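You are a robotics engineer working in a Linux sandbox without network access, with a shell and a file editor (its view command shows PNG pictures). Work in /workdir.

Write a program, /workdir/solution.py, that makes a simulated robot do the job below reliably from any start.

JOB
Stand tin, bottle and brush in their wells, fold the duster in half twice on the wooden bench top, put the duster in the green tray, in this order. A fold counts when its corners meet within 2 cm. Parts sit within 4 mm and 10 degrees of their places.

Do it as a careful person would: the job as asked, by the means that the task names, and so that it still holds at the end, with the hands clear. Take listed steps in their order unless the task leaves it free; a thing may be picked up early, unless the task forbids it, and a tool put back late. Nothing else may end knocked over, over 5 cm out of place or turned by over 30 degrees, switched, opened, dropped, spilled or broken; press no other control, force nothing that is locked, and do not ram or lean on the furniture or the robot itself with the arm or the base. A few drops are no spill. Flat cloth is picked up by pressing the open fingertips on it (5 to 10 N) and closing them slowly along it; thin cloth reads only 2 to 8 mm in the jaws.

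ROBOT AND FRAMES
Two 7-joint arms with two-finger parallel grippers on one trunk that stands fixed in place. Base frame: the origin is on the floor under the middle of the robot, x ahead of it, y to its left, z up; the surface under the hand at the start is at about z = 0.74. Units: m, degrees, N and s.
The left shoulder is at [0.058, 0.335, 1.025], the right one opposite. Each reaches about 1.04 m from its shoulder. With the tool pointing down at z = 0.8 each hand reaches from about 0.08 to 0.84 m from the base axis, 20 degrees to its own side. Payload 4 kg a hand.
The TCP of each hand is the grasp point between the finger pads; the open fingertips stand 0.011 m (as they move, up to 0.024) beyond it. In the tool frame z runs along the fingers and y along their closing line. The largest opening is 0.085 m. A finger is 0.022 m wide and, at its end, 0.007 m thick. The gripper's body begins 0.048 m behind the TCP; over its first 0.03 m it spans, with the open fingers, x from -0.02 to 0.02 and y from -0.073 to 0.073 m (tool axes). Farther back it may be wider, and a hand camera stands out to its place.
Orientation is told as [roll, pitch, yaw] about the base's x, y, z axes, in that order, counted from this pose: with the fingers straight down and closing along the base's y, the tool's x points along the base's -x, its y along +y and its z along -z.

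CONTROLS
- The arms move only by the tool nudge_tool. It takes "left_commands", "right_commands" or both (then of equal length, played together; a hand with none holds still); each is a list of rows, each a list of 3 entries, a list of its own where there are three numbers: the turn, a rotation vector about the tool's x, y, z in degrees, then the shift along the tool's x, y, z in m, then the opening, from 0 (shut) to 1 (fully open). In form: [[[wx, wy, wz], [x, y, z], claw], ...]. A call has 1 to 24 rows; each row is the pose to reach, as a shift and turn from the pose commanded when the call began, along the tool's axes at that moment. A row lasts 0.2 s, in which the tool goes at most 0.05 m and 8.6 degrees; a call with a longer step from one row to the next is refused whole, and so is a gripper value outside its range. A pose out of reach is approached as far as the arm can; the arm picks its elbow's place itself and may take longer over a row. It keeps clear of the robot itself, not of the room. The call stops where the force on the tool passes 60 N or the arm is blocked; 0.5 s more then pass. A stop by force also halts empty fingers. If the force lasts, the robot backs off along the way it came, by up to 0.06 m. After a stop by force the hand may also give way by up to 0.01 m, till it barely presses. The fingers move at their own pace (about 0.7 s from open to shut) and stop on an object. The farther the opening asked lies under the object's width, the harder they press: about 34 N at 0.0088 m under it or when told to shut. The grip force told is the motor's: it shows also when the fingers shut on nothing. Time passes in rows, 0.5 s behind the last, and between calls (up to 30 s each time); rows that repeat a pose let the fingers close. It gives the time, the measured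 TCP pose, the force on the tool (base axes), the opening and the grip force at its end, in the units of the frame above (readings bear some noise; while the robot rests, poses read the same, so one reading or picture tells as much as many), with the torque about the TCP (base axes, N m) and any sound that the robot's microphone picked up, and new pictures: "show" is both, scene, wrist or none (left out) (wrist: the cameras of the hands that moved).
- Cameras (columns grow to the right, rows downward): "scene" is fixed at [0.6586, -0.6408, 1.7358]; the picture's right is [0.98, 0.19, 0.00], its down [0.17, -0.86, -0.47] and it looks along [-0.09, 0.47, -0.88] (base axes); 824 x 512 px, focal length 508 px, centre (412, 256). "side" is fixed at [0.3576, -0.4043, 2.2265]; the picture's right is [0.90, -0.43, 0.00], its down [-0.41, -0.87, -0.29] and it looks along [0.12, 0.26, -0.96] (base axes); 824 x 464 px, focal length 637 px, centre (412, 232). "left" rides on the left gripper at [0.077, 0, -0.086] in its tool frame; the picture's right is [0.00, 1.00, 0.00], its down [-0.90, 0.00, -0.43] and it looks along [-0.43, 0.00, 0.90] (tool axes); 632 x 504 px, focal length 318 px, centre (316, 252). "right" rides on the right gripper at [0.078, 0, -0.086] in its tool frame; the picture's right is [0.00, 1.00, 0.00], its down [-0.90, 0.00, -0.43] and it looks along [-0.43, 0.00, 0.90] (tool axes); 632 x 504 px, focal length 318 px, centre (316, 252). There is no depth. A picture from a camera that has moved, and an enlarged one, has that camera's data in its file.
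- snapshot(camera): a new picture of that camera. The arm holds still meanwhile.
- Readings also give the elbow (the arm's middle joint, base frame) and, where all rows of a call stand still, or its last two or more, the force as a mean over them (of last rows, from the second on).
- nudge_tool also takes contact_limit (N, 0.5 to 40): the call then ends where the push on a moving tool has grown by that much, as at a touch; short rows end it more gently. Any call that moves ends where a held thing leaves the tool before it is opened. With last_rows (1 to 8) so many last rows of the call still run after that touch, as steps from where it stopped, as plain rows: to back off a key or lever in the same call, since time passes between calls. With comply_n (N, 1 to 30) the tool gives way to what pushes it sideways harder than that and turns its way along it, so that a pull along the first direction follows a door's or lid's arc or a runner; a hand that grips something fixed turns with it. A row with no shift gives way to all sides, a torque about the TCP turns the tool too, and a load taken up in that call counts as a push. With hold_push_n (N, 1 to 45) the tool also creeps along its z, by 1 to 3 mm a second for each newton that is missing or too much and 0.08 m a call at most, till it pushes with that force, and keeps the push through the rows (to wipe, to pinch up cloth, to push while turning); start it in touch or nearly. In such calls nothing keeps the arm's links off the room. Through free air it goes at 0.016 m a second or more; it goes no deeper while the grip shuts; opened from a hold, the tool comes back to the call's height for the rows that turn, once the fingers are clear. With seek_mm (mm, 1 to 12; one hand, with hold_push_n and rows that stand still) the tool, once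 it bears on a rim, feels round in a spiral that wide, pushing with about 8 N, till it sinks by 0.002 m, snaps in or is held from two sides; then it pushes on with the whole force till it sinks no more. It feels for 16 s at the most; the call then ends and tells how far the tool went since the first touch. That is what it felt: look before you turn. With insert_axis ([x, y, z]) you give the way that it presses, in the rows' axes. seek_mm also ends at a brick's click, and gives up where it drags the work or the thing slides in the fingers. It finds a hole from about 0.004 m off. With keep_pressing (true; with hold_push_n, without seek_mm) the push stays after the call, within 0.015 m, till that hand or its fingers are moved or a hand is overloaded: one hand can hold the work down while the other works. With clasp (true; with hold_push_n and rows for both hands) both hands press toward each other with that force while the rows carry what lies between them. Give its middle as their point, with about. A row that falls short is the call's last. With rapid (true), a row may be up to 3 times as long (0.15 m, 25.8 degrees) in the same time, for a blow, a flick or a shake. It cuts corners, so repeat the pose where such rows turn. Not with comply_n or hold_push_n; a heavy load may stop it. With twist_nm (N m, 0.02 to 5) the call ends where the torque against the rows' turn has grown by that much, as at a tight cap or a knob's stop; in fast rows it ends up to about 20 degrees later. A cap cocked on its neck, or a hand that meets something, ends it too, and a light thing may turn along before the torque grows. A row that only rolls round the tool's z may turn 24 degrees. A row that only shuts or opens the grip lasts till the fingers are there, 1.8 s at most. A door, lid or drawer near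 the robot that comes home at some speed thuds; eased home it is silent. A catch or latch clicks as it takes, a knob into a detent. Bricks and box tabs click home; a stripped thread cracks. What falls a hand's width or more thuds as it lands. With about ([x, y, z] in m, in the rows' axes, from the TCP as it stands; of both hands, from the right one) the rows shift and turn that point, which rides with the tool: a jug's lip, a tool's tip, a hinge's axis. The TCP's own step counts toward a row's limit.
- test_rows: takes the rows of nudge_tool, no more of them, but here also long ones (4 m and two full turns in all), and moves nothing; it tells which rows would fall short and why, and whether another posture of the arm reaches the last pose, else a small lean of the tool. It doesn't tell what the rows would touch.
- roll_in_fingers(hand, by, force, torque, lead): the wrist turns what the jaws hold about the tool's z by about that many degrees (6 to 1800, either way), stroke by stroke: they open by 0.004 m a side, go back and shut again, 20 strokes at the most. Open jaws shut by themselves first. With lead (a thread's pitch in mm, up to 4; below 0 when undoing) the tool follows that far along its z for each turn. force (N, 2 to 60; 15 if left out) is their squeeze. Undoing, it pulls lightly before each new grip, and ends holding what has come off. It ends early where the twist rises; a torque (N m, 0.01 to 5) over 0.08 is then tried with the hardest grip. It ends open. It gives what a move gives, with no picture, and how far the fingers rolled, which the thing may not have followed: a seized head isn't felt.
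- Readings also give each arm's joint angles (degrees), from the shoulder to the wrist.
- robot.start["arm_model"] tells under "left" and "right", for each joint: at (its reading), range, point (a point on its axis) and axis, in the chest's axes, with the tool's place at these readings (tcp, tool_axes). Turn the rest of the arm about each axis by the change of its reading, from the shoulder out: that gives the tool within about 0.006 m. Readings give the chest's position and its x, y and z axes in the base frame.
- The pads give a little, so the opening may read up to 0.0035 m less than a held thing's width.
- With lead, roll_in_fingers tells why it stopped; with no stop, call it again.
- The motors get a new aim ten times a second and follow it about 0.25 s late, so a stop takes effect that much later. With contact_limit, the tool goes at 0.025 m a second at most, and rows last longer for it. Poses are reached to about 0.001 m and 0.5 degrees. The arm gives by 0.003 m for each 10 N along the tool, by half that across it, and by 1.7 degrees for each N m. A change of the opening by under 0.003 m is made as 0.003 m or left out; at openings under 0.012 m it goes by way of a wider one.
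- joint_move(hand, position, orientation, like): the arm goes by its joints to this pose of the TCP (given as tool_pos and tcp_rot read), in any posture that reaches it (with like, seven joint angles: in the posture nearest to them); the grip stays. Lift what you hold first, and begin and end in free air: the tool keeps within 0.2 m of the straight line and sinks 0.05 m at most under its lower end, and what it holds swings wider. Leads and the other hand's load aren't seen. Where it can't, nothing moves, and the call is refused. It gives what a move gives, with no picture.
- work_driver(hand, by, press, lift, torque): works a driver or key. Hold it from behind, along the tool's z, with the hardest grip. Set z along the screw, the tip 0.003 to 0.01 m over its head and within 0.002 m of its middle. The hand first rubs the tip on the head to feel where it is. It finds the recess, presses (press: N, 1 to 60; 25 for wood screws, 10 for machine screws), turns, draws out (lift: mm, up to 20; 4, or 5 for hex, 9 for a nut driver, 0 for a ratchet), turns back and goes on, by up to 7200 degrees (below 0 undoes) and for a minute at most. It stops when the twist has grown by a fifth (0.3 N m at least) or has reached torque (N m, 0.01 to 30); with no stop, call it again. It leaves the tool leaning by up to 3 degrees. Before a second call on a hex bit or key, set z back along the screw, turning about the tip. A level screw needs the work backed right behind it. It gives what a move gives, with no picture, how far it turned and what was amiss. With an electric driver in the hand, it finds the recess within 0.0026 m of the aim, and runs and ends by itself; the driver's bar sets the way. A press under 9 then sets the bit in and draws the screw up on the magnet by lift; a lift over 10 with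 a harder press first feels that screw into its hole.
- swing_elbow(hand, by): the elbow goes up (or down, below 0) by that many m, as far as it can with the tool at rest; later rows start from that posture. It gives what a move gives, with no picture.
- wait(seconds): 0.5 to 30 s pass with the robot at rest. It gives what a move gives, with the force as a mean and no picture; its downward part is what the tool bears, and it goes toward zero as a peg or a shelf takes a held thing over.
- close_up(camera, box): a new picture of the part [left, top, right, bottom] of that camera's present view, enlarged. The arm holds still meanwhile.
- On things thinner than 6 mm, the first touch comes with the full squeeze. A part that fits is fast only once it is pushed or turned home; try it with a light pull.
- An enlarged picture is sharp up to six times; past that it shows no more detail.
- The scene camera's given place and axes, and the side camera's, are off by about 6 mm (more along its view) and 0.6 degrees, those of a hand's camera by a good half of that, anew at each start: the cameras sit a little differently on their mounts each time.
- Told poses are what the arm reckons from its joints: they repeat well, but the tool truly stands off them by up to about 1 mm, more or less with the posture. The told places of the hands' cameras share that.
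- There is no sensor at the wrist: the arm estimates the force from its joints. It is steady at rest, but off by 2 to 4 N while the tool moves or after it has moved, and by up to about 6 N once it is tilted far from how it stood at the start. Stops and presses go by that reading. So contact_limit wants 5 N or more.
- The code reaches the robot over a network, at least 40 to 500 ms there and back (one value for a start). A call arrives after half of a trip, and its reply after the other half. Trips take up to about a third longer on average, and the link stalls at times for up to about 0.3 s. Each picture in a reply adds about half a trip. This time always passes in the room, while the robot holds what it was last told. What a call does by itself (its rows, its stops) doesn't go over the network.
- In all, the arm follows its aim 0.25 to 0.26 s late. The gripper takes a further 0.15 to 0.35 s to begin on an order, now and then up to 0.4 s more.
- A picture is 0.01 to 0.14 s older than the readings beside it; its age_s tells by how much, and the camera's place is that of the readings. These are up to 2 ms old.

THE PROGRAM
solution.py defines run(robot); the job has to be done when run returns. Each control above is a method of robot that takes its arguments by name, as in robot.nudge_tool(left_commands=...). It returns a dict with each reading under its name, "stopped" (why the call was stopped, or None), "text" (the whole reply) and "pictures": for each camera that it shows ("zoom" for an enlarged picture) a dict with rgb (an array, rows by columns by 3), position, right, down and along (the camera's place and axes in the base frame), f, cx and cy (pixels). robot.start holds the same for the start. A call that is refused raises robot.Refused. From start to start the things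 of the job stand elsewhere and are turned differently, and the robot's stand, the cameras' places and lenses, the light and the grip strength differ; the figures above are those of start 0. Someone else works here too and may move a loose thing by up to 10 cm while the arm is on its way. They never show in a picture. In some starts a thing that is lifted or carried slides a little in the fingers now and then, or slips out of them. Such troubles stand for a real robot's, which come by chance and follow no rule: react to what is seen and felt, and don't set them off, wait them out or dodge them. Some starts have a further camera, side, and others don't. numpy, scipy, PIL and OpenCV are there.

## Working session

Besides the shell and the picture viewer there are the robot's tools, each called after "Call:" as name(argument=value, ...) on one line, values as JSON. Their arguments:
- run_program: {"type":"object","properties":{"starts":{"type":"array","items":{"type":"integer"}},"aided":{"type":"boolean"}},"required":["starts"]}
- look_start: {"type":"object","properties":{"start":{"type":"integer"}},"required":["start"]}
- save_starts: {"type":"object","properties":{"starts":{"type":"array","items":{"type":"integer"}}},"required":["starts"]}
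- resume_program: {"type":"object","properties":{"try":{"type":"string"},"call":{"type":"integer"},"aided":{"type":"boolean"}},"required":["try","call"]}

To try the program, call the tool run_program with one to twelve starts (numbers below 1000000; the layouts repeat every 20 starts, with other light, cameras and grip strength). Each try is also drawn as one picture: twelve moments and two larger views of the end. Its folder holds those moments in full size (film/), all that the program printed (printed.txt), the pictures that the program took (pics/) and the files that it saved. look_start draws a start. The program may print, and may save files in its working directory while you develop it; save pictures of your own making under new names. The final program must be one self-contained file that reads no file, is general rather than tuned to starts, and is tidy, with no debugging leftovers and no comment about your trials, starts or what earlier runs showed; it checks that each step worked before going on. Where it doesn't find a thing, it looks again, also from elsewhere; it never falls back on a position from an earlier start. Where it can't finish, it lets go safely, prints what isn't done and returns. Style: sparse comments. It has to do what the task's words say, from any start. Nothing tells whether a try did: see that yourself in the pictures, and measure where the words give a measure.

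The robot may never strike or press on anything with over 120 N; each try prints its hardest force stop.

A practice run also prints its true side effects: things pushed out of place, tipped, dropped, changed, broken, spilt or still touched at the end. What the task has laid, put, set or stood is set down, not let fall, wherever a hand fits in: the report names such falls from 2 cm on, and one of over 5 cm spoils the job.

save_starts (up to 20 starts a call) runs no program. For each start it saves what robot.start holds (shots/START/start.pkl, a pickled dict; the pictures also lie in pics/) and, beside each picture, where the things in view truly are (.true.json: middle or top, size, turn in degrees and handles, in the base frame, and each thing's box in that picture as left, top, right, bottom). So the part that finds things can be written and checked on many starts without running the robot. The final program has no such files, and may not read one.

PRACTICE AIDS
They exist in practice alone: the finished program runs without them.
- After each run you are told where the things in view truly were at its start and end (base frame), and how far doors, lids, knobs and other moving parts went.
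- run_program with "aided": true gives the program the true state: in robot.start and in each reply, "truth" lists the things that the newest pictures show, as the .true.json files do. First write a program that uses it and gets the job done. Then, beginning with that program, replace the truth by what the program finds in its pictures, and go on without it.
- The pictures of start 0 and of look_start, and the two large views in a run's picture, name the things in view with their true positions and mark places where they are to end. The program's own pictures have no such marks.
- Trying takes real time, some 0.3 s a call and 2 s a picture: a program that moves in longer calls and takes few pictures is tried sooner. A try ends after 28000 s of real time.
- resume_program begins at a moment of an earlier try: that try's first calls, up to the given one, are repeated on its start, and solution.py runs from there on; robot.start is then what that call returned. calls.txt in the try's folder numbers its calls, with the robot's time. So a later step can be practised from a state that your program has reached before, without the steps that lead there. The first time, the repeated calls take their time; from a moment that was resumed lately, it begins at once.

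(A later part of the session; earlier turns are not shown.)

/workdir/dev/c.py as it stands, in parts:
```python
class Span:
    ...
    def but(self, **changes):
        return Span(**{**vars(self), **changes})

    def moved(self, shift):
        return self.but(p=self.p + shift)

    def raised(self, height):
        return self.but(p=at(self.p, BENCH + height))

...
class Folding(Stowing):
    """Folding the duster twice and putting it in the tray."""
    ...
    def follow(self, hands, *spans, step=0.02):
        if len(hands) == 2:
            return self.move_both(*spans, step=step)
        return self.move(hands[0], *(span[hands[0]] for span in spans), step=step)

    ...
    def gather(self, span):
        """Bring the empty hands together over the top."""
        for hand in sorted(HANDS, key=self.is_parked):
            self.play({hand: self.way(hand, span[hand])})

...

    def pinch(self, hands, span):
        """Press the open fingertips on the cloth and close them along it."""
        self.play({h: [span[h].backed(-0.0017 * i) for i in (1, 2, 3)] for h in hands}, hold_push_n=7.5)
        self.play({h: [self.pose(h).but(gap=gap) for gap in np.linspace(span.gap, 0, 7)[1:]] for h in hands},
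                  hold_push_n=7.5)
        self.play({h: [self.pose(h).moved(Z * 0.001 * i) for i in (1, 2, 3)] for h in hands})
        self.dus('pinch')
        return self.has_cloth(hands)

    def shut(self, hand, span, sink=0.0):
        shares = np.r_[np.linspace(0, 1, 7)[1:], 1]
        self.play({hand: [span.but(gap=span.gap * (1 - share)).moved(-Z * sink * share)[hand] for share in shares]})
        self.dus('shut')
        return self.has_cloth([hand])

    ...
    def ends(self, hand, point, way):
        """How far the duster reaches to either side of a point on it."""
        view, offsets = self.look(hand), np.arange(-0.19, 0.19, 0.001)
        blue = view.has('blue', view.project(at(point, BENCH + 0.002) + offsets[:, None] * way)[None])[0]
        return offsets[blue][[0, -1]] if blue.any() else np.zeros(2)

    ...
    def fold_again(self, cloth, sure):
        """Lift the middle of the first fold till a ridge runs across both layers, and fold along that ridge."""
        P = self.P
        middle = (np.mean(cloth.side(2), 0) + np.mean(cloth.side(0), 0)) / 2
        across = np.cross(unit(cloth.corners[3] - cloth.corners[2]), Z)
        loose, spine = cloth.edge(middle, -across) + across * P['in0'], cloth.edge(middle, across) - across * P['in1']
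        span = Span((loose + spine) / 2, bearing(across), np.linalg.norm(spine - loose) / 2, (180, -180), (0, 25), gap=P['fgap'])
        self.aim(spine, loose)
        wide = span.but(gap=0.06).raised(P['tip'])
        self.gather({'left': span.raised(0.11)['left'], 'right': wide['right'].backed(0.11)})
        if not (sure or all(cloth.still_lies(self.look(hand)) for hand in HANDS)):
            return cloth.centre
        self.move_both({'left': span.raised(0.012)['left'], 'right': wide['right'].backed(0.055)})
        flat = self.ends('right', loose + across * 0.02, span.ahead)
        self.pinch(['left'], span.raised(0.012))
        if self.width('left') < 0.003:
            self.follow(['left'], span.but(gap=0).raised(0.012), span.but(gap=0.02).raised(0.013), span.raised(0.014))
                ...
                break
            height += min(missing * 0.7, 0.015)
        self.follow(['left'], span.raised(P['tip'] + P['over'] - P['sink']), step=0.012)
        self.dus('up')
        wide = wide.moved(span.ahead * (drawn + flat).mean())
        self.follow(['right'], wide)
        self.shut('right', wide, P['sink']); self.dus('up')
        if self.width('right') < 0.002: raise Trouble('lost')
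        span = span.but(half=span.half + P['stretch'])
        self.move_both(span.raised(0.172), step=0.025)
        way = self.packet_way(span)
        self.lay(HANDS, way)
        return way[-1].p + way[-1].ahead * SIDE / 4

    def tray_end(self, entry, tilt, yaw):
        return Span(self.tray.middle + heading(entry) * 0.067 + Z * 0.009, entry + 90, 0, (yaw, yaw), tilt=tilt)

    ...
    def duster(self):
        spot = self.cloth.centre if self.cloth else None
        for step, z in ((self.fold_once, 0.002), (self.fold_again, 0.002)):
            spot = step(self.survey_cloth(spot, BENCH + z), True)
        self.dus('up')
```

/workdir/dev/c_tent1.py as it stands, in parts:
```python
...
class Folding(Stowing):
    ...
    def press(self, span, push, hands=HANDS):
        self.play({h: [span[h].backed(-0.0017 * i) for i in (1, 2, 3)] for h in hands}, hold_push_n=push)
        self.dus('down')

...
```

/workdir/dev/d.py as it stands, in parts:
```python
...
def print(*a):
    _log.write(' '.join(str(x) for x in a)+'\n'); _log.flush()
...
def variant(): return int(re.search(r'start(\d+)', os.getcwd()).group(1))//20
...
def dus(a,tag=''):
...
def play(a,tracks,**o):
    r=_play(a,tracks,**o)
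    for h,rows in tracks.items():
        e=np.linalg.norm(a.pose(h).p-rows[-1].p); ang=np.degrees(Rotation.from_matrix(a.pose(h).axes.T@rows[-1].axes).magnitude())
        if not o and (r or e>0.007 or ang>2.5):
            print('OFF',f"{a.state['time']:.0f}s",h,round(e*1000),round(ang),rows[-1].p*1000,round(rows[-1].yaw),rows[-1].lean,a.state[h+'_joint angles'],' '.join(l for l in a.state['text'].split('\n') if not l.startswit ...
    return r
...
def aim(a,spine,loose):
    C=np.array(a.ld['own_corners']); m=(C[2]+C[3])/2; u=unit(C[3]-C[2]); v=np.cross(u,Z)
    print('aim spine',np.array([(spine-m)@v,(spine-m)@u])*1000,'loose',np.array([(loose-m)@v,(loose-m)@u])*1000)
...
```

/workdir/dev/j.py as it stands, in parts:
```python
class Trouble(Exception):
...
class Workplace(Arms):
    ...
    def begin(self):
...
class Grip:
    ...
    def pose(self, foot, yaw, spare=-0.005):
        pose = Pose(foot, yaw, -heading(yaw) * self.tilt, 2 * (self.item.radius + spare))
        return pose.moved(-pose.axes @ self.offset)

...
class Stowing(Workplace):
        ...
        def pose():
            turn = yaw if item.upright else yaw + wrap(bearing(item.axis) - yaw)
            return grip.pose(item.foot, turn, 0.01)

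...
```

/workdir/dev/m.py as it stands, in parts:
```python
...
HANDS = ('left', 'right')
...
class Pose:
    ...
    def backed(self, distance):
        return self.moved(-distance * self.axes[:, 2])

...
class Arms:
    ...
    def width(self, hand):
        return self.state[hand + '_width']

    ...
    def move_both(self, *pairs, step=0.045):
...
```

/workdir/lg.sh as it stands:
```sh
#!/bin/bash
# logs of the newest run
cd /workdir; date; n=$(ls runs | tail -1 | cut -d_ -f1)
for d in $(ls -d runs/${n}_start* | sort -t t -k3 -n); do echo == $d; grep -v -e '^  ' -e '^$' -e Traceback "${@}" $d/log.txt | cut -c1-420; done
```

```bash
cd /workdir; ./lg.sh -e '^aim' | cut -c1-170 | head -48; ls runs/036_start*/ | head -20; sed -n 1,60p runs/036_start59*/calls.txt | cut -c1-70 | awk '{printf "%s | ", $0} NR%3==0{print ""}'
```

```text
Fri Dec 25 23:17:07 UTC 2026
== runs/036_start19
{}
13s seen [323.1 311.4] 0.95 yaw3 top22
28s pinch w2.1/2.3
45s seen [158.1 321.3] 0.98 yaw0 top11 0-3(-6 -2 2) 1-2(-2 -4 2) len 319 317
58s pinch w2.3/60.8
60s up w40.3/60.8 top22 0-3(-4 -4 2) 1-2(1 -2 1) len 314 316
65s pinch w2.9/60.8
flat [-159.  160.] drawn [ 41. -40.] 60
69s up w2.9/60.8 top55 0-3(-3 -1 2) 1-2(2 -3 1) len 243 241
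72s shut w2.9/0.0
72s up w2.9/0.0 top55 0-3(-3 -2 2) 1-2(2 -3 1) len 243 242
<run_path>.Trouble: lost
== runs/036_start39
{'psi': -18, 'in1': 0.02}
13s seen [322.8 310.2] 0.95 yaw3 top22
27s pinch w2.4/2.4
43s seen [156.9 322.1] 0.98 yaw1 top14 0-3(-7 -6 2) 1-2(-3 -7 2) len 318 317
62s pinch w2.4/62.0
63s up w40.4/62.0 top24 0-3(-5 -7 2) 1-2(1 -4 1) len 313 316
73s pinch w7.2/62.0
flat [-163.  158.] drawn [ 24. -21.] 60
76s up w3.2/62.0 top50 0-3(-5 -7 2) 1-2(4 1 2) len 274 282
85s shut w3.2/3.6
85s up w3.2/3.6 top50 0-3(-6 -6 2) 1-2(1 0 2) len 252 258
packet 0.0229 [60. 30.  7.] 10 [15. 35.] -82
89s hang w3.2/3.6 top201 MAX 19 0-3(-13 -3 14) 1-2(1 -7 6) 3-2(5 10 -1)
97s up w36.4/36.0 top20 MAX 39 0-3(-9 -15 -2) 1-2(18 -27 0) 3-2(0 7 3)
== runs/036_start59
{'in1': 0.024, 'psi': -6}
13s seen [323.1 310.2] 0.95 yaw3 top22
32s pinch w2.3/2.3
48s seen [159.2 318.9] 0.97 yaw0 top9 0-3(-7 1 1) 1-2(-3 0 2) len 319 318
62s pinch w3.6/60.1
flat [-160.  159.] drawn [ 24. -22.] 60
65s up w3.9/60.1 top38 0-3(-6 2 1) 1-2(-1 -1 2) len 286 283
69s shut w3.9/5.7
69s up w3.9/5.7 top38 0-3(-7 2 1) 1-2(-2 1 1) len 268 267
packet 0.0229 [60. 30.  7.] 10 [15. 35.] -82
73s hang w3.6/4.7 top190 MAX 20 0-3(-17 0 11) 1-2(-2 -11 5) 3-2(4 2 3)
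80s up w35.6/35.9 top19 MAX 14 0-3(-10 -8 1) 1-2(-1 -12 -2) 3-2(3 1 2)
== runs/036_start79
{'in1': 0.02, 'in0': 0.045}
13s seen [322.1 309.8] 0.95 yaw3 top22
33s pinch w2.1/2.3
50s seen [157.2 321. ] 0.98 yaw-0 top14 0-3(-8 -3 2) 1-2(-2 -4 2) len 318 317
70s pinch w6.3/59.2
runs/036_start119/:
calls.txt
film
film.png
log.txt
pics
printed.txt
solution.py

runs/036_start19/:
calls.txt
film
film.png
log.txt
pics
printed.txt
solution.py

runs/036_start39/:
calls.txt
1 6.6 s nudge_tool | 2 6.7 s snapshot | 3 6.9 s snapshot | 
4 13.0 s nudge_tool | 5 13.1 s snapshot | 6 16.9 s nudge_tool | 
7 20.8 s nudge_tool | 8 22.0 s nudge_tool | 9 23.3 s nudge_tool | 
10 31.1 s nudge_tool | 11 32.3 s nudge_tool | 12 34.3 s nudge_tool | 
13 36.7 s nudge_tool | 14 40.5 s nudge_tool | 15 41.8 s nudge_tool | 
16 43.6 s nudge_tool | 17 48.4 s nudge_tool | 18 48.5 s snapshot | 
19 50.6 s nudge_tool | 20 54.4 s nudge_tool | 21 55.6 s nudge_tool | 
22 55.7 s snapshot | 23 57.0 s nudge_tool | 24 60.4 s nudge_tool | 
25 61.6 s nudge_tool | 26 63.2 s nudge_tool | 27 63.3 s snapshot | 
28 64.6 s nudge_tool | 29 65.8 s nudge_tool | 30 68.7 s nudge_tool | 
31 70.7 s nudge_tool | 32 73.0 s nudge_tool | 33 76.8 s nudge_tool | 
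34 78.5 s nudge_tool | 35 80.3 s nudge_tool | 
```

```bash
cd /workdir; cp dev/c.py dev/c_tent4.py; python3 - <<'E'
s=open('dev/c.py').read()
s=s.replace("def pinch(self, hands, span):","def pinch(self, hands, span, push=7.5):").replace("hold_push_n=7.5","hold_push_n=push")
a=s.index("        self.aim(spine, loose)\n"); b=s.index("        span = span.but(half=span.half + P['stretch'])")
s=s[:a]+'''        if P['mode'] == 'direct':
            span = span.but(splay=P['splay'])
            self.gather(span.raised(0.11))
            self.move_both(span.raised(0.014))
            self.pinch(HANDS, span.raised(0.014), P['push'])
            span = span.but(gap=0)
            self.move_both(span.raised(0.04), step=0.012); self.dus('up')
        else:
            span = self.tent(span, loose, across)
'''+s[b:]
s=s.replace("    def tray_end(",'''    def tent(self, span, loose, across):
        P = self.P
        wide = span.but(gap=0.06).raised(P['tip'])
        self.gather({'left': span.raised(0.11)['left'], 'right': wide['right'].backed(0.11)})
        self.move_both({'left': span.raised(0.014)['left'], 'right': wide['right'].backed(0.055)})
        flat = self.ends('right', loose + across * 0.02, span.ahead)
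        self.pinch(['left'], span.raised(0.014), P['push'])
        span, height = span.but(gap=0), 0.06
        for _ in range(4):
            self.follow(['left'], span.raised(height), step=0.012)
            drawn = self.ends('right', loose + across * 0.02, span.ahead) - flat
            missing = P['take'] - (drawn[0] - drawn[1])
            print('flat', flat * 1000, 'drawn', drawn * 1000, round(height * 1000))
            if missing < 0.004:
                break
            height += min(missing * 0.7, 0.015)
        self.follow(['left'], span.raised(P['tip'] + P['over'] - P['sink']), step=0.012)
        self.dus('up')
        wide = wide.moved(span.ahead * (drawn + flat).mean())
        self.follow(['right'], wide)
        self.shut('right', wide, P['sink']); self.dus('up')
        if self.width('right') < 0.002: raise Trouble('lost')
        return span

    def tray_end(''')
open('dev/c.py','w').write(s)
E
cat > dev/r5.py <<'E'
def run(robot):
    a=Folding(robot); k=variant()%6
    a.P=dict(in0=0.035,in1=0.024,fgap=0.04,early=1,stretch=0.001,tilt=35,take=0.044,tip=0.02,over=0.002,under=0.009,high=0.045,psi=-4,tilt1=12,sink=0,mode='tent',push=20,splay=(10,20))
    V=[dict(mode='direct',push=20,in0=0.022),dict(mode='direct',push=35,in0=0.022),dict(mode='direct',push=20,in0=0.035,in1=0.035,splay=(20,25)),dict(push=15),dict(push=28),dict(push=20,in1=0.035)][k]; a.P.update(V); print(V)
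    try:
        a.begin()
        a.duster()
    except Exception: print(traceback.format_exc())
E
./mk.sh dev/m.py dev/v.py dev/f.py dev/j.py dev/c.py dev/d.py dev/r5.py
```

```text
(no output)
```

Call:
run_program(starts=[19,39,59,79,99,119], aided=true)

```text
start 19: the program ran to its end; ended at 75 s after 30 calls; force stops 0; side effects: none; picture: runs/037_start19/film.png
truly, at the start (base frame, m): green tray middle [0.517, -0.289, 0.752], turned 8.0 degrees; polish tin middle [0.737, 0.274, 0.758], turned -163.0 degrees; oil bottle middle [0.587, 0.302, 0.789], turned 70.0 degrees; track brush middle [0.746, 0.182, 0.783], turned 177.0 degrees; duster middle [0.524, 0.049, 0.742], its own corners [[0.355, 0.195, 0.741], [0.376, -0.117, 0.741], [0.694, -0.093, 0.742], [0.669, 0.204, 0.741]], 98% lying open; wooden bench top top [0.562, -0.025, 0.74], turned 90.0 degrees; green tray top [0.478, -0.295, 0.744], turned 8.0 degrees; guide block middle [0.545, 0.455, 0.751], turned -90.0 degrees; rivet carton middle [0.56, -0.51, 0.748], turned 0.0 degrees; guide block middle [0.615, 0.455, 0.751], turned -90.0 degrees; roller carton middle [0.425, -0.51, 0.75], turned 0.0 degrees; sash stile middle [0.615, 0.53, 0.8], turned -180.0 degrees
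truly, at the end (base frame, m): green tray middle [0.517, -0.289, 0.752], turned 8.0 degrees; polish tin middle [0.737, 0.274, 0.758], turned -163.0 degrees; oil bottle middle [0.587, 0.302, 0.789], turned 70.0 degrees; track brush middle [0.746, 0.182, 0.783], turned 177.0 degrees; duster middle [0.47, -0.028, 0.744], its own corners [[0.381, 0.038, 0.746], [0.386, 0.027, 0.741], [0.386, 0.039, 0.742], [0.391, 0.041, 0.745]], 27% lying open; wooden bench top top [0.562, -0.025, 0.74], turned 90.0 degrees; green tray top [0.478, -0.295, 0.744], turned 8.0 degrees; roller carton middle [0.425, -0.51, 0.75], turned 0.0 degrees; rivet carton middle [0.56, -0.51, 0.748], turned 0.0 degrees
truly, parts that move: brown card box right front ear turns from 90 (shut) to 0 (open) degrees: -0 at the start, -0 to -0 on the way, -0 at the end; brown card box inner wall turns from 90 (shut) to 0 (open) degrees: -0 at the start, -0 to -0 on the way, -0 at the end; brown card box wall top turns from 90 (shut) to 0 (open) degrees: -0 at the start, -0 to -0 on the way, -0 at the end; brown card box front wall turns from 90 (shut) to 0 (open) degrees: -0 at the start, -0 to -0 on the way, -0 at the end; brown card box right side turns from 90 (shut) to 0 (open) degrees: 0 at the start, 0 to 0 on the way, 0 at the end; brown card box left front ear turns from 90 (shut) to 0 (open) degrees: -0 at the start, -0 to -0 on the way, -0 at the end

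start 39: the program ran to its end; ended at 72 s after 30 calls; force stops 0; side effects: none; picture: runs/037_start39/film.png
truly, at the start (base frame, m): green tray middle [0.517, -0.289, 0.752], turned 8.0 degrees; polish tin middle [0.737, 0.274, 0.758], turned -163.0 degrees; oil bottle middle [0.587, 0.302, 0.789], turned 70.0 degrees; track brush middle [0.746, 0.182, 0.783], turned 177.0 degrees; duster middle [0.524, 0.049, 0.742], its own corners [[0.355, 0.195, 0.741], [0.376, -0.117, 0.741], [0.694, -0.093, 0.742], [0.669, 0.204, 0.741]], 98% lying open; wooden bench top top [0.562, -0.025, 0.74], turned 90.0 degrees; green tray top [0.478, -0.295, 0.744], turned 8.0 degrees; guide block middle [0.545, 0.455, 0.751], turned -90.0 degrees; guide block middle [0.615, 0.455, 0.751], turned -90.0 degrees; sash stile middle [0.615, 0.53, 0.8], turned -180.0 degrees; sash roller middle [0.52, 0.54, 0.758], turned -90.0 degrees; rivet carton middle [0.56, -0.51, 0.748], turned 0.0 degrees; roller carton middle [0.425, -0.51, 0.75], turned 0.0 degrees
truly, at the end (base frame, m): green tray middle [0.517, -0.289, 0.752], turned 8.0 degrees; polish tin middle [0.737, 0.274, 0.758], turned -163.0 degrees; oil bottle middle [0.587, 0.302, 0.789], turned 70.0 degrees; track brush middle [0.746, 0.182, 0.783], turned 177.0 degrees; duster middle [0.482, -0.021, 0.748], its own corners [[0.377, 0.03, 0.741], [0.37, 0.0, 0.741], [0.528, 0.078, 0.741], [0.452, 0.084, 0.741]], 33% lying open; wooden bench top top [0.562, -0.025, 0.74], turned 90.0 degrees; green tray top [0.478, -0.295, 0.744], turned 8.0 degrees; roller carton middle [0.425, -0.51, 0.75], turned 0.0 degrees; rivet carton middle [0.56, -0.51, 0.748], turned 0.0 degrees
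truly, parts that move: brown card box right front ear turns from 90 (shut) to 0 (open) degrees: -0 at the start, -0 to -0 on the way, -0 at the end; brown card box inner wall turns from 90 (shut) to 0 (open) degrees: -0 at the start, -0 to -0 on the way, -0 at the end; brown card box wall top turns from 90 (shut) to 0 (open) degrees: -0 at the start, -0 to -0 on the way, -0 at the end; brown card box front wall turns from 90 (shut) to 0 (open) degrees: -0 at the start, -0 to -0 on the way, -0 at the end; brown card box right side turns from 90 (shut) to 0 (open) degrees: 0 at the start, 0 to 0 on the way, 0 at the end; brown card box left front ear turns from 90 (shut) to 0 (open) degrees: -0 at the start, -0 to -0 on the way, -0 at the end

start 59: the program ran to its end; ended at 78 s after 30 calls; force stops 0; side effects: duster is still touched; picture: runs/037_start59/film.png
truly, at the start (base frame, m): green tray middle [0.517, -0.289, 0.752], turned 8.0 degrees; polish tin middle [0.737, 0.274, 0.758], turned -163.0 degrees; oil bottle middle [0.587, 0.302, 0.789], turned 70.0 degrees; track brush middle [0.746, 0.182, 0.783], turned 177.0 degrees; duster middle [0.524, 0.049, 0.742], its own corners [[0.355, 0.195, 0.741], [0.376, -0.117, 0.741], [0.694, -0.093, 0.742], [0.669, 0.204, 0.741]], 98% lying open; wooden bench top top [0.562, -0.025, 0.74], turned 90.0 degrees; green tray top [0.478, -0.295, 0.744], turned 8.0 degrees; guide block middle [0.545, 0.455, 0.751], turned -90.0 degrees; guide block middle [0.615, 0.455, 0.751], turned -90.0 degrees; sash stile middle [0.615, 0.53, 0.8], turned -180.0 degrees; sash roller middle [0.52, 0.54, 0.758], turned -90.0 degrees; rivet carton middle [0.56, -0.51, 0.748], turned 0.0 degrees;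 roller carton middle [0.425, -0.51, 0.75], turned 0.0 degrees; sash stile middle [0.615, 0.615, 0.8], turned -180.0 degrees
truly, at the end (base frame, m): green tray middle [0.517, -0.289, 0.752], turned 8.0 degrees; polish tin middle [0.737, 0.274, 0.758], turned -163.0 degrees; oil bottle middle [0.587, 0.302, 0.789], turned 70.0 degrees; track brush middle [0.746, 0.182, 0.783], turned 177.0 degrees; duster middle [0.443, 0.004, 0.749], its own corners [[0.368, 0.087, 0.749], [0.378, 0.048, 0.741], [0.379, 0.061, 0.743], [0.384, 0.063, 0.741]], 26% lying open; wooden bench top top [0.562, -0.025, 0.74], turned 90.0 degrees; green tray top [0.478, -0.295, 0.744], turned 8.0 degrees; rivet carton middle [0.56, -0.51, 0.748], turned 0.0 degrees; roller carton middle [0.425, -0.51, 0.75], turned 0.0 degrees
truly, parts that move: brown card box right front ear turns from 90 (shut) to 0 (open) degrees: -0 at the start, -0 to -0 on the way, -0 at the end; brown card box inner wall turns from 90 (shut) to 0 (open) degrees: -0 at the start, -0 to -0 on the way, -0 at the end; brown card box wall top turns from 90 (shut) to 0 (open) degrees: -0 at the start, -0 to -0 on the way, -0 at the end; brown card box front wall turns from 90 (shut) to 0 (open) degrees: -0 at the start, -0 to -0 on the way, -0 at the end; brown card box right side turns from 90 (shut) to 0 (open) degrees: 0 at the start, 0 to 0 on the way, 0 at the end; brown card box left front ear turns from 90 (shut) to 0 (open) degrees: -0 at the start, -0 to -0 on the way, -0 at the end

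start 79: the program ran to its end; ended at 91 s after 35 calls; force stops 0; side effects: none; picture: runs/037_start79/film.png
truly, at the start (base frame, m): green tray middle [0.517, -0.289, 0.752], turned 8.0 degrees; polish tin middle [0.737, 0.274, 0.758], turned -163.0 degrees; oil bottle middle [0.587, 0.302, 0.789], turned 70.0 degrees; track brush middle [0.746, 0.182, 0.783], turned 177.0 degrees; duster middle [0.524, 0.049, 0.742], its own corners [[0.355, 0.195, 0.741], [0.376, -0.117, 0.741], [0.694, -0.093, 0.742], [0.669, 0.204, 0.741]], 98% lying open; wooden bench top top [0.562, -0.025, 0.74], turned 90.0 degrees; green tray top [0.478, -0.295, 0.744], turned 8.0 degrees; rivet carton middle [0.56, -0.51, 0.748], turned 0.0 degrees; roller carton middle [0.425, -0.51, 0.75], turned 0.0 degrees; guide block middle [0.545, 0.455, 0.751], turned -90.0 degrees
truly, at the end (base frame, m): green tray middle [0.517, -0.289, 0.752], turned 8.0 degrees; polish tin middle [0.737, 0.274, 0.758], turned -163.0 degrees; oil bottle middle [0.587, 0.302, 0.789], turned 70.0 degrees; track brush middle [0.746, 0.182, 0.783], turned 177.0 degrees; duster middle [0.493, -0.002, 0.744], its own corners [[0.4, 0.059, 0.746], [0.41, 0.055, 0.741], [0.41, 0.066, 0.742], [0.412, 0.067, 0.745]], 27% lying open; wooden bench top top [0.562, -0.025, 0.74], turned 90.0 degrees; green tray top [0.478, -0.295, 0.744], turned 8.0 degrees; roller carton middle [0.425, -0.51, 0.75], turned 0.0 degrees; rivet carton middle [0.56, -0.51, 0.748], turned 0.0 degrees
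truly, parts that move: brown card box right front ear turns from 90 (shut) to 0 (open) degrees: -0 at the start, -0 to -0 on the way, -0 at the end; brown card box inner wall turns from 90 (shut) to 0 (open) degrees: -0 at the start, -0 to -0 on the way, -0 at the end; brown card box wall top turns from 90 (shut) to 0 (open) degrees: -0 at the start, -0 to -0 on the way, -0 at the end; brown card box front wall turns from 90 (shut) to 0 (open) degrees: -0 at the start, -0 to -0 on the way, -0 at the end; brown card box right side turns from 90 (shut) to 0 (open) degrees: 0 at the start, 0 to 0 on the way, 0 at the end; brown card box left front ear turns from 90 (shut) to 0 (open) degrees: -0 at the start, -0 to -0 on the way, -0 at the end

start 99: the program ran to its end; ended at 97 s after 37 calls; force stops 0; side effects: none; picture: runs/037_start99/film.png
truly, at the start (base frame, m): green tray middle [0.517, -0.289, 0.752], turned 8.0 degrees; polish tin middle [0.737, 0.274, 0.758], turned -163.0 degrees; oil bottle middle [0.587, 0.302, 0.789], turned 70.0 degrees; track brush middle [0.746, 0.182, 0.783], turned 177.0 degrees; duster middle [0.524, 0.049, 0.742], its own corners [[0.355, 0.195, 0.741], [0.376, -0.117, 0.741], [0.694, -0.093, 0.742], [0.669, 0.204, 0.741]], 98% lying open; wooden bench top top [0.562, -0.025, 0.74], turned 90.0 degrees; green tray top [0.478, -0.295, 0.744], turned 8.0 degrees; guide block middle [0.545, 0.455, 0.751], turned -90.0 degrees; guide block middle [0.615, 0.455, 0.751], turned -90.0 degrees; sash stile middle [0.615, 0.53, 0.8], turned -180.0 degrees; sash roller middle [0.52, 0.54, 0.758], turned -90.0 degrees; rivet carton middle [0.56, -0.51, 0.748], turned 0.0 degrees; roller carton middle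 [0.425, -0.51, 0.75], turned 0.0 degrees
truly, at the end (base frame, m): green tray middle [0.517, -0.289, 0.752], turned 8.0 degrees; polish tin middle [0.737, 0.274, 0.758], turned -163.0 degrees; oil bottle middle [0.587, 0.302, 0.789], turned 70.0 degrees; track brush middle [0.746, 0.182, 0.783], turned 177.0 degrees; duster middle [0.495, 0.0, 0.744], its own corners [[0.399, 0.054, 0.742], [0.412, 0.054, 0.741], [0.413, 0.067, 0.743], [0.416, 0.071, 0.747]], 28% lying open; wooden bench top top [0.562, -0.025, 0.74], turned 90.0 degrees; green tray top [0.478, -0.295, 0.744], turned 8.0 degrees; roller carton middle [0.425, -0.51, 0.75], turned 0.0 degrees; rivet carton middle [0.56, -0.51, 0.748], turned 0.0 degrees
truly, parts that move: brown card box right front ear turns from 90 (shut) to 0 (open) degrees: -0 at the start, -0 to -0 on the way, -0 at the end; brown card box inner wall turns from 90 (shut) to 0 (open) degrees: -0 at the start, -0 to -0 on the way, -0 at the end; brown card box wall top turns from 90 (shut) to 0 (open) degrees: -0 at the start, -0 to -0 on the way, -0 at the end; brown card box front wall turns from 90 (shut) to 0 (open) degrees: -0 at the start, -0 to -0 on the way, -0 at the end; brown card box right side turns from 90 (shut) to 0 (open) degrees: 0 at the start, 0 to 0 on the way, 0 at the end; brown card box left front ear turns from 90 (shut) to 0 (open) degrees: -0 at the start, -0 to -0 on the way, -0 at the end

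start 119: the program ran to its end; ended at 97 s after 37 calls; force stops 0; side effects: none; picture: runs/037_start119/film.png
truly, at the start (base frame, m): green tray middle [0.517, -0.289, 0.752], turned 8.0 degrees; polish tin middle [0.737, 0.274, 0.758], turned -163.0 degrees; oil bottle middle [0.587, 0.302, 0.789], turned 70.0 degrees; track brush middle [0.746, 0.182, 0.783], turned 177.0 degrees; duster middle [0.524, 0.049, 0.742], its own corners [[0.355, 0.195, 0.741], [0.376, -0.117, 0.741], [0.694, -0.093, 0.742], [0.669, 0.204, 0.741]], 98% lying open; wooden bench top top [0.562, -0.025, 0.74], turned 90.0 degrees; green tray top [0.478, -0.295, 0.744], turned 8.0 degrees; guide block middle [0.545, 0.455, 0.751], turned -90.0 degrees; guide block middle [0.615, 0.455, 0.751], turned -90.0 degrees; sash stile middle [0.615, 0.53, 0.8], turned -180.0 degrees; sash roller middle [0.52, 0.54, 0.758], turned -90.0 degrees
truly, at the end (base frame, m): green tray middle [0.517, -0.289, 0.752], turned 8.0 degrees; polish tin middle [0.737, 0.274, 0.758], turned -163.0 degrees; oil bottle middle [0.587, 0.302, 0.789], turned 70.0 degrees; track brush middle [0.746, 0.182, 0.783], turned 177.0 degrees; duster middle [0.517, 0.011, 0.749], its own corners [[0.417, 0.068, 0.741], [0.435, 0.07, 0.741], [0.48, 0.104, 0.741], [0.512, 0.096, 0.744]], 28% lying open; wooden bench top top [0.562, -0.025, 0.74], turned 90.0 degrees; green tray top [0.478, -0.295, 0.744], turned 8.0 degrees; roller carton middle [0.425, -0.51, 0.75], turned 0.0 degrees; rivet carton middle [0.56, -0.51, 0.748], turned 0.0 degrees
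truly, parts that move: brown card box right front ear turns from 90 (shut) to 0 (open) degrees: -0 at the start, -0 to -0 on the way, -0 at the end; brown card box inner wall turns from 90 (shut) to 0 (open) degrees: -0 at the start, -0 to -0 on the way, -0 at the end; brown card box wall top turns from 90 (shut) to 0 (open) degrees: -0 at the start, -0 to -0 on the way, -0 at the end; brown card box front wall turns from 90 (shut) to 0 (open) degrees: -0 at the start, -0 to -0 on the way, -0 at the end; brown card box right side turns from 90 (shut) to 0 (open) degrees: 0 at the start, 0 to 0 on the way, 0 at the end; brown card box left front ear turns from 90 (shut) to 0 (open) degrees: -0 at the start, -0 to -0 on the way, -0 at the end
```

```bash
cd /workdir; ./lg.sh -e '^aim' -e '^packet' -e 'seen .3' | cut -c1-170
```

```text
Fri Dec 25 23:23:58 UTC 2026
== runs/037_start19
{'mode': 'direct', 'push': 20, 'in0': 0.022}
27s pinch w2.3/2.3
43s seen [159.8 319.8] 0.97 yaw-0 top9 0-3(-9 1 1) 1-2(-3 1 1) len 319 319
61s pinch w6.8/6.5
OFF 63s left 12 1 [543.6  39.6 803.9] 180 [-10.   0.   0.] [24.6, 55.9, -7.7, 66.6, 1.4, 67.5, -30.0] 
OFF 63s right 11 1 [422.   39.9 802.8] -180 [20. -0.  0.] [50.3, 40.7, -6.6, 105.3, 43.6, 30.2, -92.4] 
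63s up w5.7/6.0 top45 0-3(-8 0 1) 1-2(-3 1 1) len 274 275
67s hang w5.7/6.0 top187 MAX 14 0-3(-12 -2 7) 1-2(-1 -5 5) 3-2(5 5 1)
74s up w36.4/35.9 top18 MAX 15 0-3(-10 -3 1) 1-2(0 -12 -1) 3-2(5 2 3)
== runs/037_start39
{'mode': 'direct', 'push': 35, 'in0': 0.022}
28s pinch w2.4/2.4
44s seen [159.  321.3] 0.97 yaw-0 top11 0-3(-8 1 1) 1-2(-2 0 2) len 319 318
59s pinch w4.8/2.4
60s up w4.8/2.4 top55 0-3(-7 0 1) 1-2(-1 0 2) len 265 266
64s hang w4.4/2.4 top185 MAX 169 0-3(-105 -17 30) 1-2(-157 23 34) 3-2(-55 64 0)
72s up w36.8/36.4 top30 MAX 176 0-3(-75 -54 0) 1-2(-158 -78 0) 3-2(-76 6 0)
== runs/037_start59
{'mode': 'direct', 'push': 20, 'in0': 0.035, 'in1': 0.035, 'splay': (20, 25)}
28s pinch w2.3/2.3
45s seen [160.  319.9] 0.97 yaw0 top7 0-3(-7 1 1) 1-2(-2 0 2) len 319 318
63s pinch w7.5/7.3
OFF 65s left 14 1 [538.4  39.4 802.8] 180 [-20.   -0.1   0. ] [20.3, 63.4, -15.9, 54.3, 4.4, 82.0, -31.4] 
OFF 65s right 9 1 [434.1  39.1 802. ] -180 [25.   0.1  0. ] [55.9, 41.1, -0.6, 107.1, 51.4, 27.3, -101.7] 
65s up w3.6/3.1 top54 0-3(-8 0 1) 1-2(-1 0 2) len 274 274
70s hang w3.6/2.9 top190 MAX 61 0-3(-18 16 17) 1-2(5 -19 8) 3-2(-2 19 5)
OFF 75s left 45 0 [ 501.9 -103.5  773. ] 180 [-20.  15.   0.] [38.9, 78.5, -10.4, 20.8, 7.8, 106.4, -42.7] right hand out of reach, approached as far as the arm can: row 
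OFF 75s right 58 1 [ 396.3 -110.9  768.8] -180 [25. 35.  0.] [-11.9, 64.0, -55.8, 144.4, -22.2, -52.7, 14.2] right hand out of reach, approached as far as the arm can: ro
OFF 76s left 19 1 [502.1 -90.2 775.3] 180 [-20.  15.   0.] [40.5, 83.5, -9.8, 8.7, 8.0, 112.2, -42.4] right hand out of reach, approached as far as the arm can: row 1 (ro
OFF 76s right 40 1 [394.5 -95.4 777.8] -180 [25. 35.  0.] [-17.6, 74.2, -66.9, 145.1, -31.2, -58.5, 29.4] right hand out of reach, approached as far as the arm can: row 1
OFF 78s left 85 1 [ 517.3 -101.6  866.1] 180 [-20.  15.   0.] [41.1, 86.0, -9.6, 2.0, 8.0, 116.3, -42.0] left hand out of reach, approached as far as the arm can: row 1 (
OFF 78s right 94 1 [ 376.7 -120.3  860.7] -180 [25. 35.  0.] [-22.2, 92.0, -85.3, 144.8, -44.9, -73.7, 51.5] left hand out of reach, approached as far as the arm can: row
78s up w36.4/35.9 top43 MAX 41 0-3(-16 24 8) 1-2(-1 -13 -2) 3-2(5 2 -2)
== runs/037_start79
{'push': 15}
28s pinch w2.3/2.3
45s seen [157.4 319.2] 0.98 yaw0 top6 0-3(-7 1 1) 1-2(-2 -1 2) len 319 317
64s pinch w5.3/59.6
OFF 67s left 10 0 [536.9  42.9 824.3] 180 [0. 0. 0.] [25.1, 47.0, -10.5, 80.6, 9.3, 53.5, -38.1] 
flat [-159.  160.] drawn [ 24. -20.] 60
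69s up w4.8/59.6 top38 0-3(-6 2 1) 1-2(-1 0 2) len 287 285
78s shut w4.8/5.7
78s up w4.8/5.7 top38 0-3(-7 2 1) 1-2(-1 1 1) len 271 270
84s hang w4.8/4.8 top188 MAX 17 0-3(-14 1 8) 1-2(1 -7 4) 3-2(3 1 4)
91s up w35.9/36.3 top21 MAX 14 0-3(-12 -8 1) 1-2(0 -11 -1) 3-2(2 1 3)
== runs/037_start99
{'push': 28}
34s pinch w2.4/2.4
51s seen [158.8 320.9] 0.97 yaw-0 top9 0-3(-8 2 1) 1-2(-4 0 2) len 319 317
71s pinch w7.2/59.2
OFF 72s left 16 1 [538.1  40.5 824.3] 179 [0. 0. 0.] [28.1, 47.6, -5.7, 80.1, 5.2, 53.3, -34.9] 
flat [-160.  159.] drawn [  8. -13.] 60
flat [-160.  159.] drawn [ 26. -32.] 75
76s up w5.6/59.2 top39 0-3(-7 0 1) 1-2(-2 1 1) len 267 268
85s shut w5.6/3.2
85s up w5.6/3.2 top40 0-3(-6 3 1) 1-2(-2 1 1) len 271 269
90s hang w5.6/2.8 top189 MAX 33 0-3(-23 -13 20) 1-2(2 -18 10) 3-2(4 7 2)
97s up w36.0/36.0 top20 MAX 25 0-3(-17 -17 -5) 1-2(-1 -13 -2) 3-2(3 4 4)
== runs/037_start119
{'push': 20, 'in1': 0.035}
32s pinch w2.5/2.5
48s seen [158.8 319. ] 0.97 yaw-0 top5 0-3(-7 0 1) 1-2(-1 0 2) len 318 318
67s pinch w3.5/60.0
OFF 69s left 11 1 [527.1  39.2 824.3] 180 [0. 0. 0.] [25.2, 46.6, -11.3, 82.2, 9.7, 52.6, -38.9] 
flat [-159.  158.] drawn [ 16. -14.] 60
flat [-159.  158.] drawn [ 27. -27.] 70
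72s up w3.2/60.0 top35 0-3(-6 2 1) 1-2(-1 -3 2) len 275 270
85s shut w3.2/2.0
85s up w3.2/2.0 top35 0-3(-6 3 1) 1-2(-1 -3 2) len 277 271
90s hang w3.2/2.0 top188 MAX 93 0-3(-72 5 30) 1-2(-44 16 22) 3-2(10 57 0)
97s up w36.5/35.5 top35 MAX 99 0-3(-95 -28 -3) 1-2(-45 -34 0) 3-2(32 -8 3)
```

```bash
cd /workdir; python3 - <<'E'
s=open('dev/c.py').read()
s=s.replace("self.play({h: [self.pose(h).moved(Z * 0.001 * i) for i in (1, 2, 3)] for h in hands})","self.play({h: [self.pose(h).backed(0.00017 * push * i) for i in (1, 2, 3)] for h in hands})")
a=s.index("        if P['mode'] == 'direct':"); b=s.index("        span = span.but(half=span.half + P['stretch'])")
s=s[:a]+'''        span = span.but(splay=P['splay'])
        self.gather(span.raised(0.11))
        self.move_both(span.raised(0.014))
        for push in (P['push'], P['push'] + 5):
            self.pinch(HANDS, span.raised(0.014), push)
            shut = span.but(gap=0)
            self.move_both(shut.raised(0.022), step=0.012); self.dus('up')
            weak = [hand for hand in HANDS if self.width(hand) < 0.0042]
            if len(weak) < 2:
                break
            self.unpinch(span)
        if len(weak) == 1:
            self.move_both(shut.raised(0.06), shut.raised(0.022), step=0.012); self.dus('up')
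            wide = span.but(gap=0.05).raised(0.018)
            self.follow(weak, wide.but(gap=0.02), wide)
            self.shut(weak[0], wide); self.dus('up')
        span = shut
'''+s[b:]
a=s.index("    def tent("); b=s.index("    def tray_end(")
s=s[:a]+'''    def unpinch(self, span):
        shut = span.but(gap=0).raised(0.007)
        self.move_both(shut, step=0.012)
        self.play({h: [shut[h].backed(-0.0017 * i) for i in (1, 2, 3)] for h in HANDS}, hold_push_n=6)
        self.play({h: [self.pose(h).but(gap=gap) for gap in np.linspace(0.013, span.gap + 0.003, 4)] for h in HANDS}, hold_push_n=6)
        self.move_both(span.raised(0.014)); self.dus('up')

'''+s[b:]
open('dev/c.py','w').write(s)
E
cat > dev/r5.py <<'E'
def run(robot):
    a=Folding(robot); k=variant()%6
    a.P=dict(in0=0.022,in1=0.024,fgap=0.04,early=1,stretch=0.001,tilt=35,under=0.009,high=0.045,psi=-4,tilt1=12,push=15,splay=(10,20))
    V=[{},dict(push=20,in0=0.016,in1=0.02),dict(in0=0.016,in1=0.02,splay=(0,25)),dict(push=11),dict(push=20),dict(fgap=0.046)][k]; a.P.update(V); print(V)
    try:
        a.begin()
        a.duster()
    except Exception: print(traceback.format_exc())
E
./mk.sh dev/m.py dev/v.py dev/f.py dev/j.py dev/c.py dev/d.py dev/r5.py
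```

```text
(no output)
```

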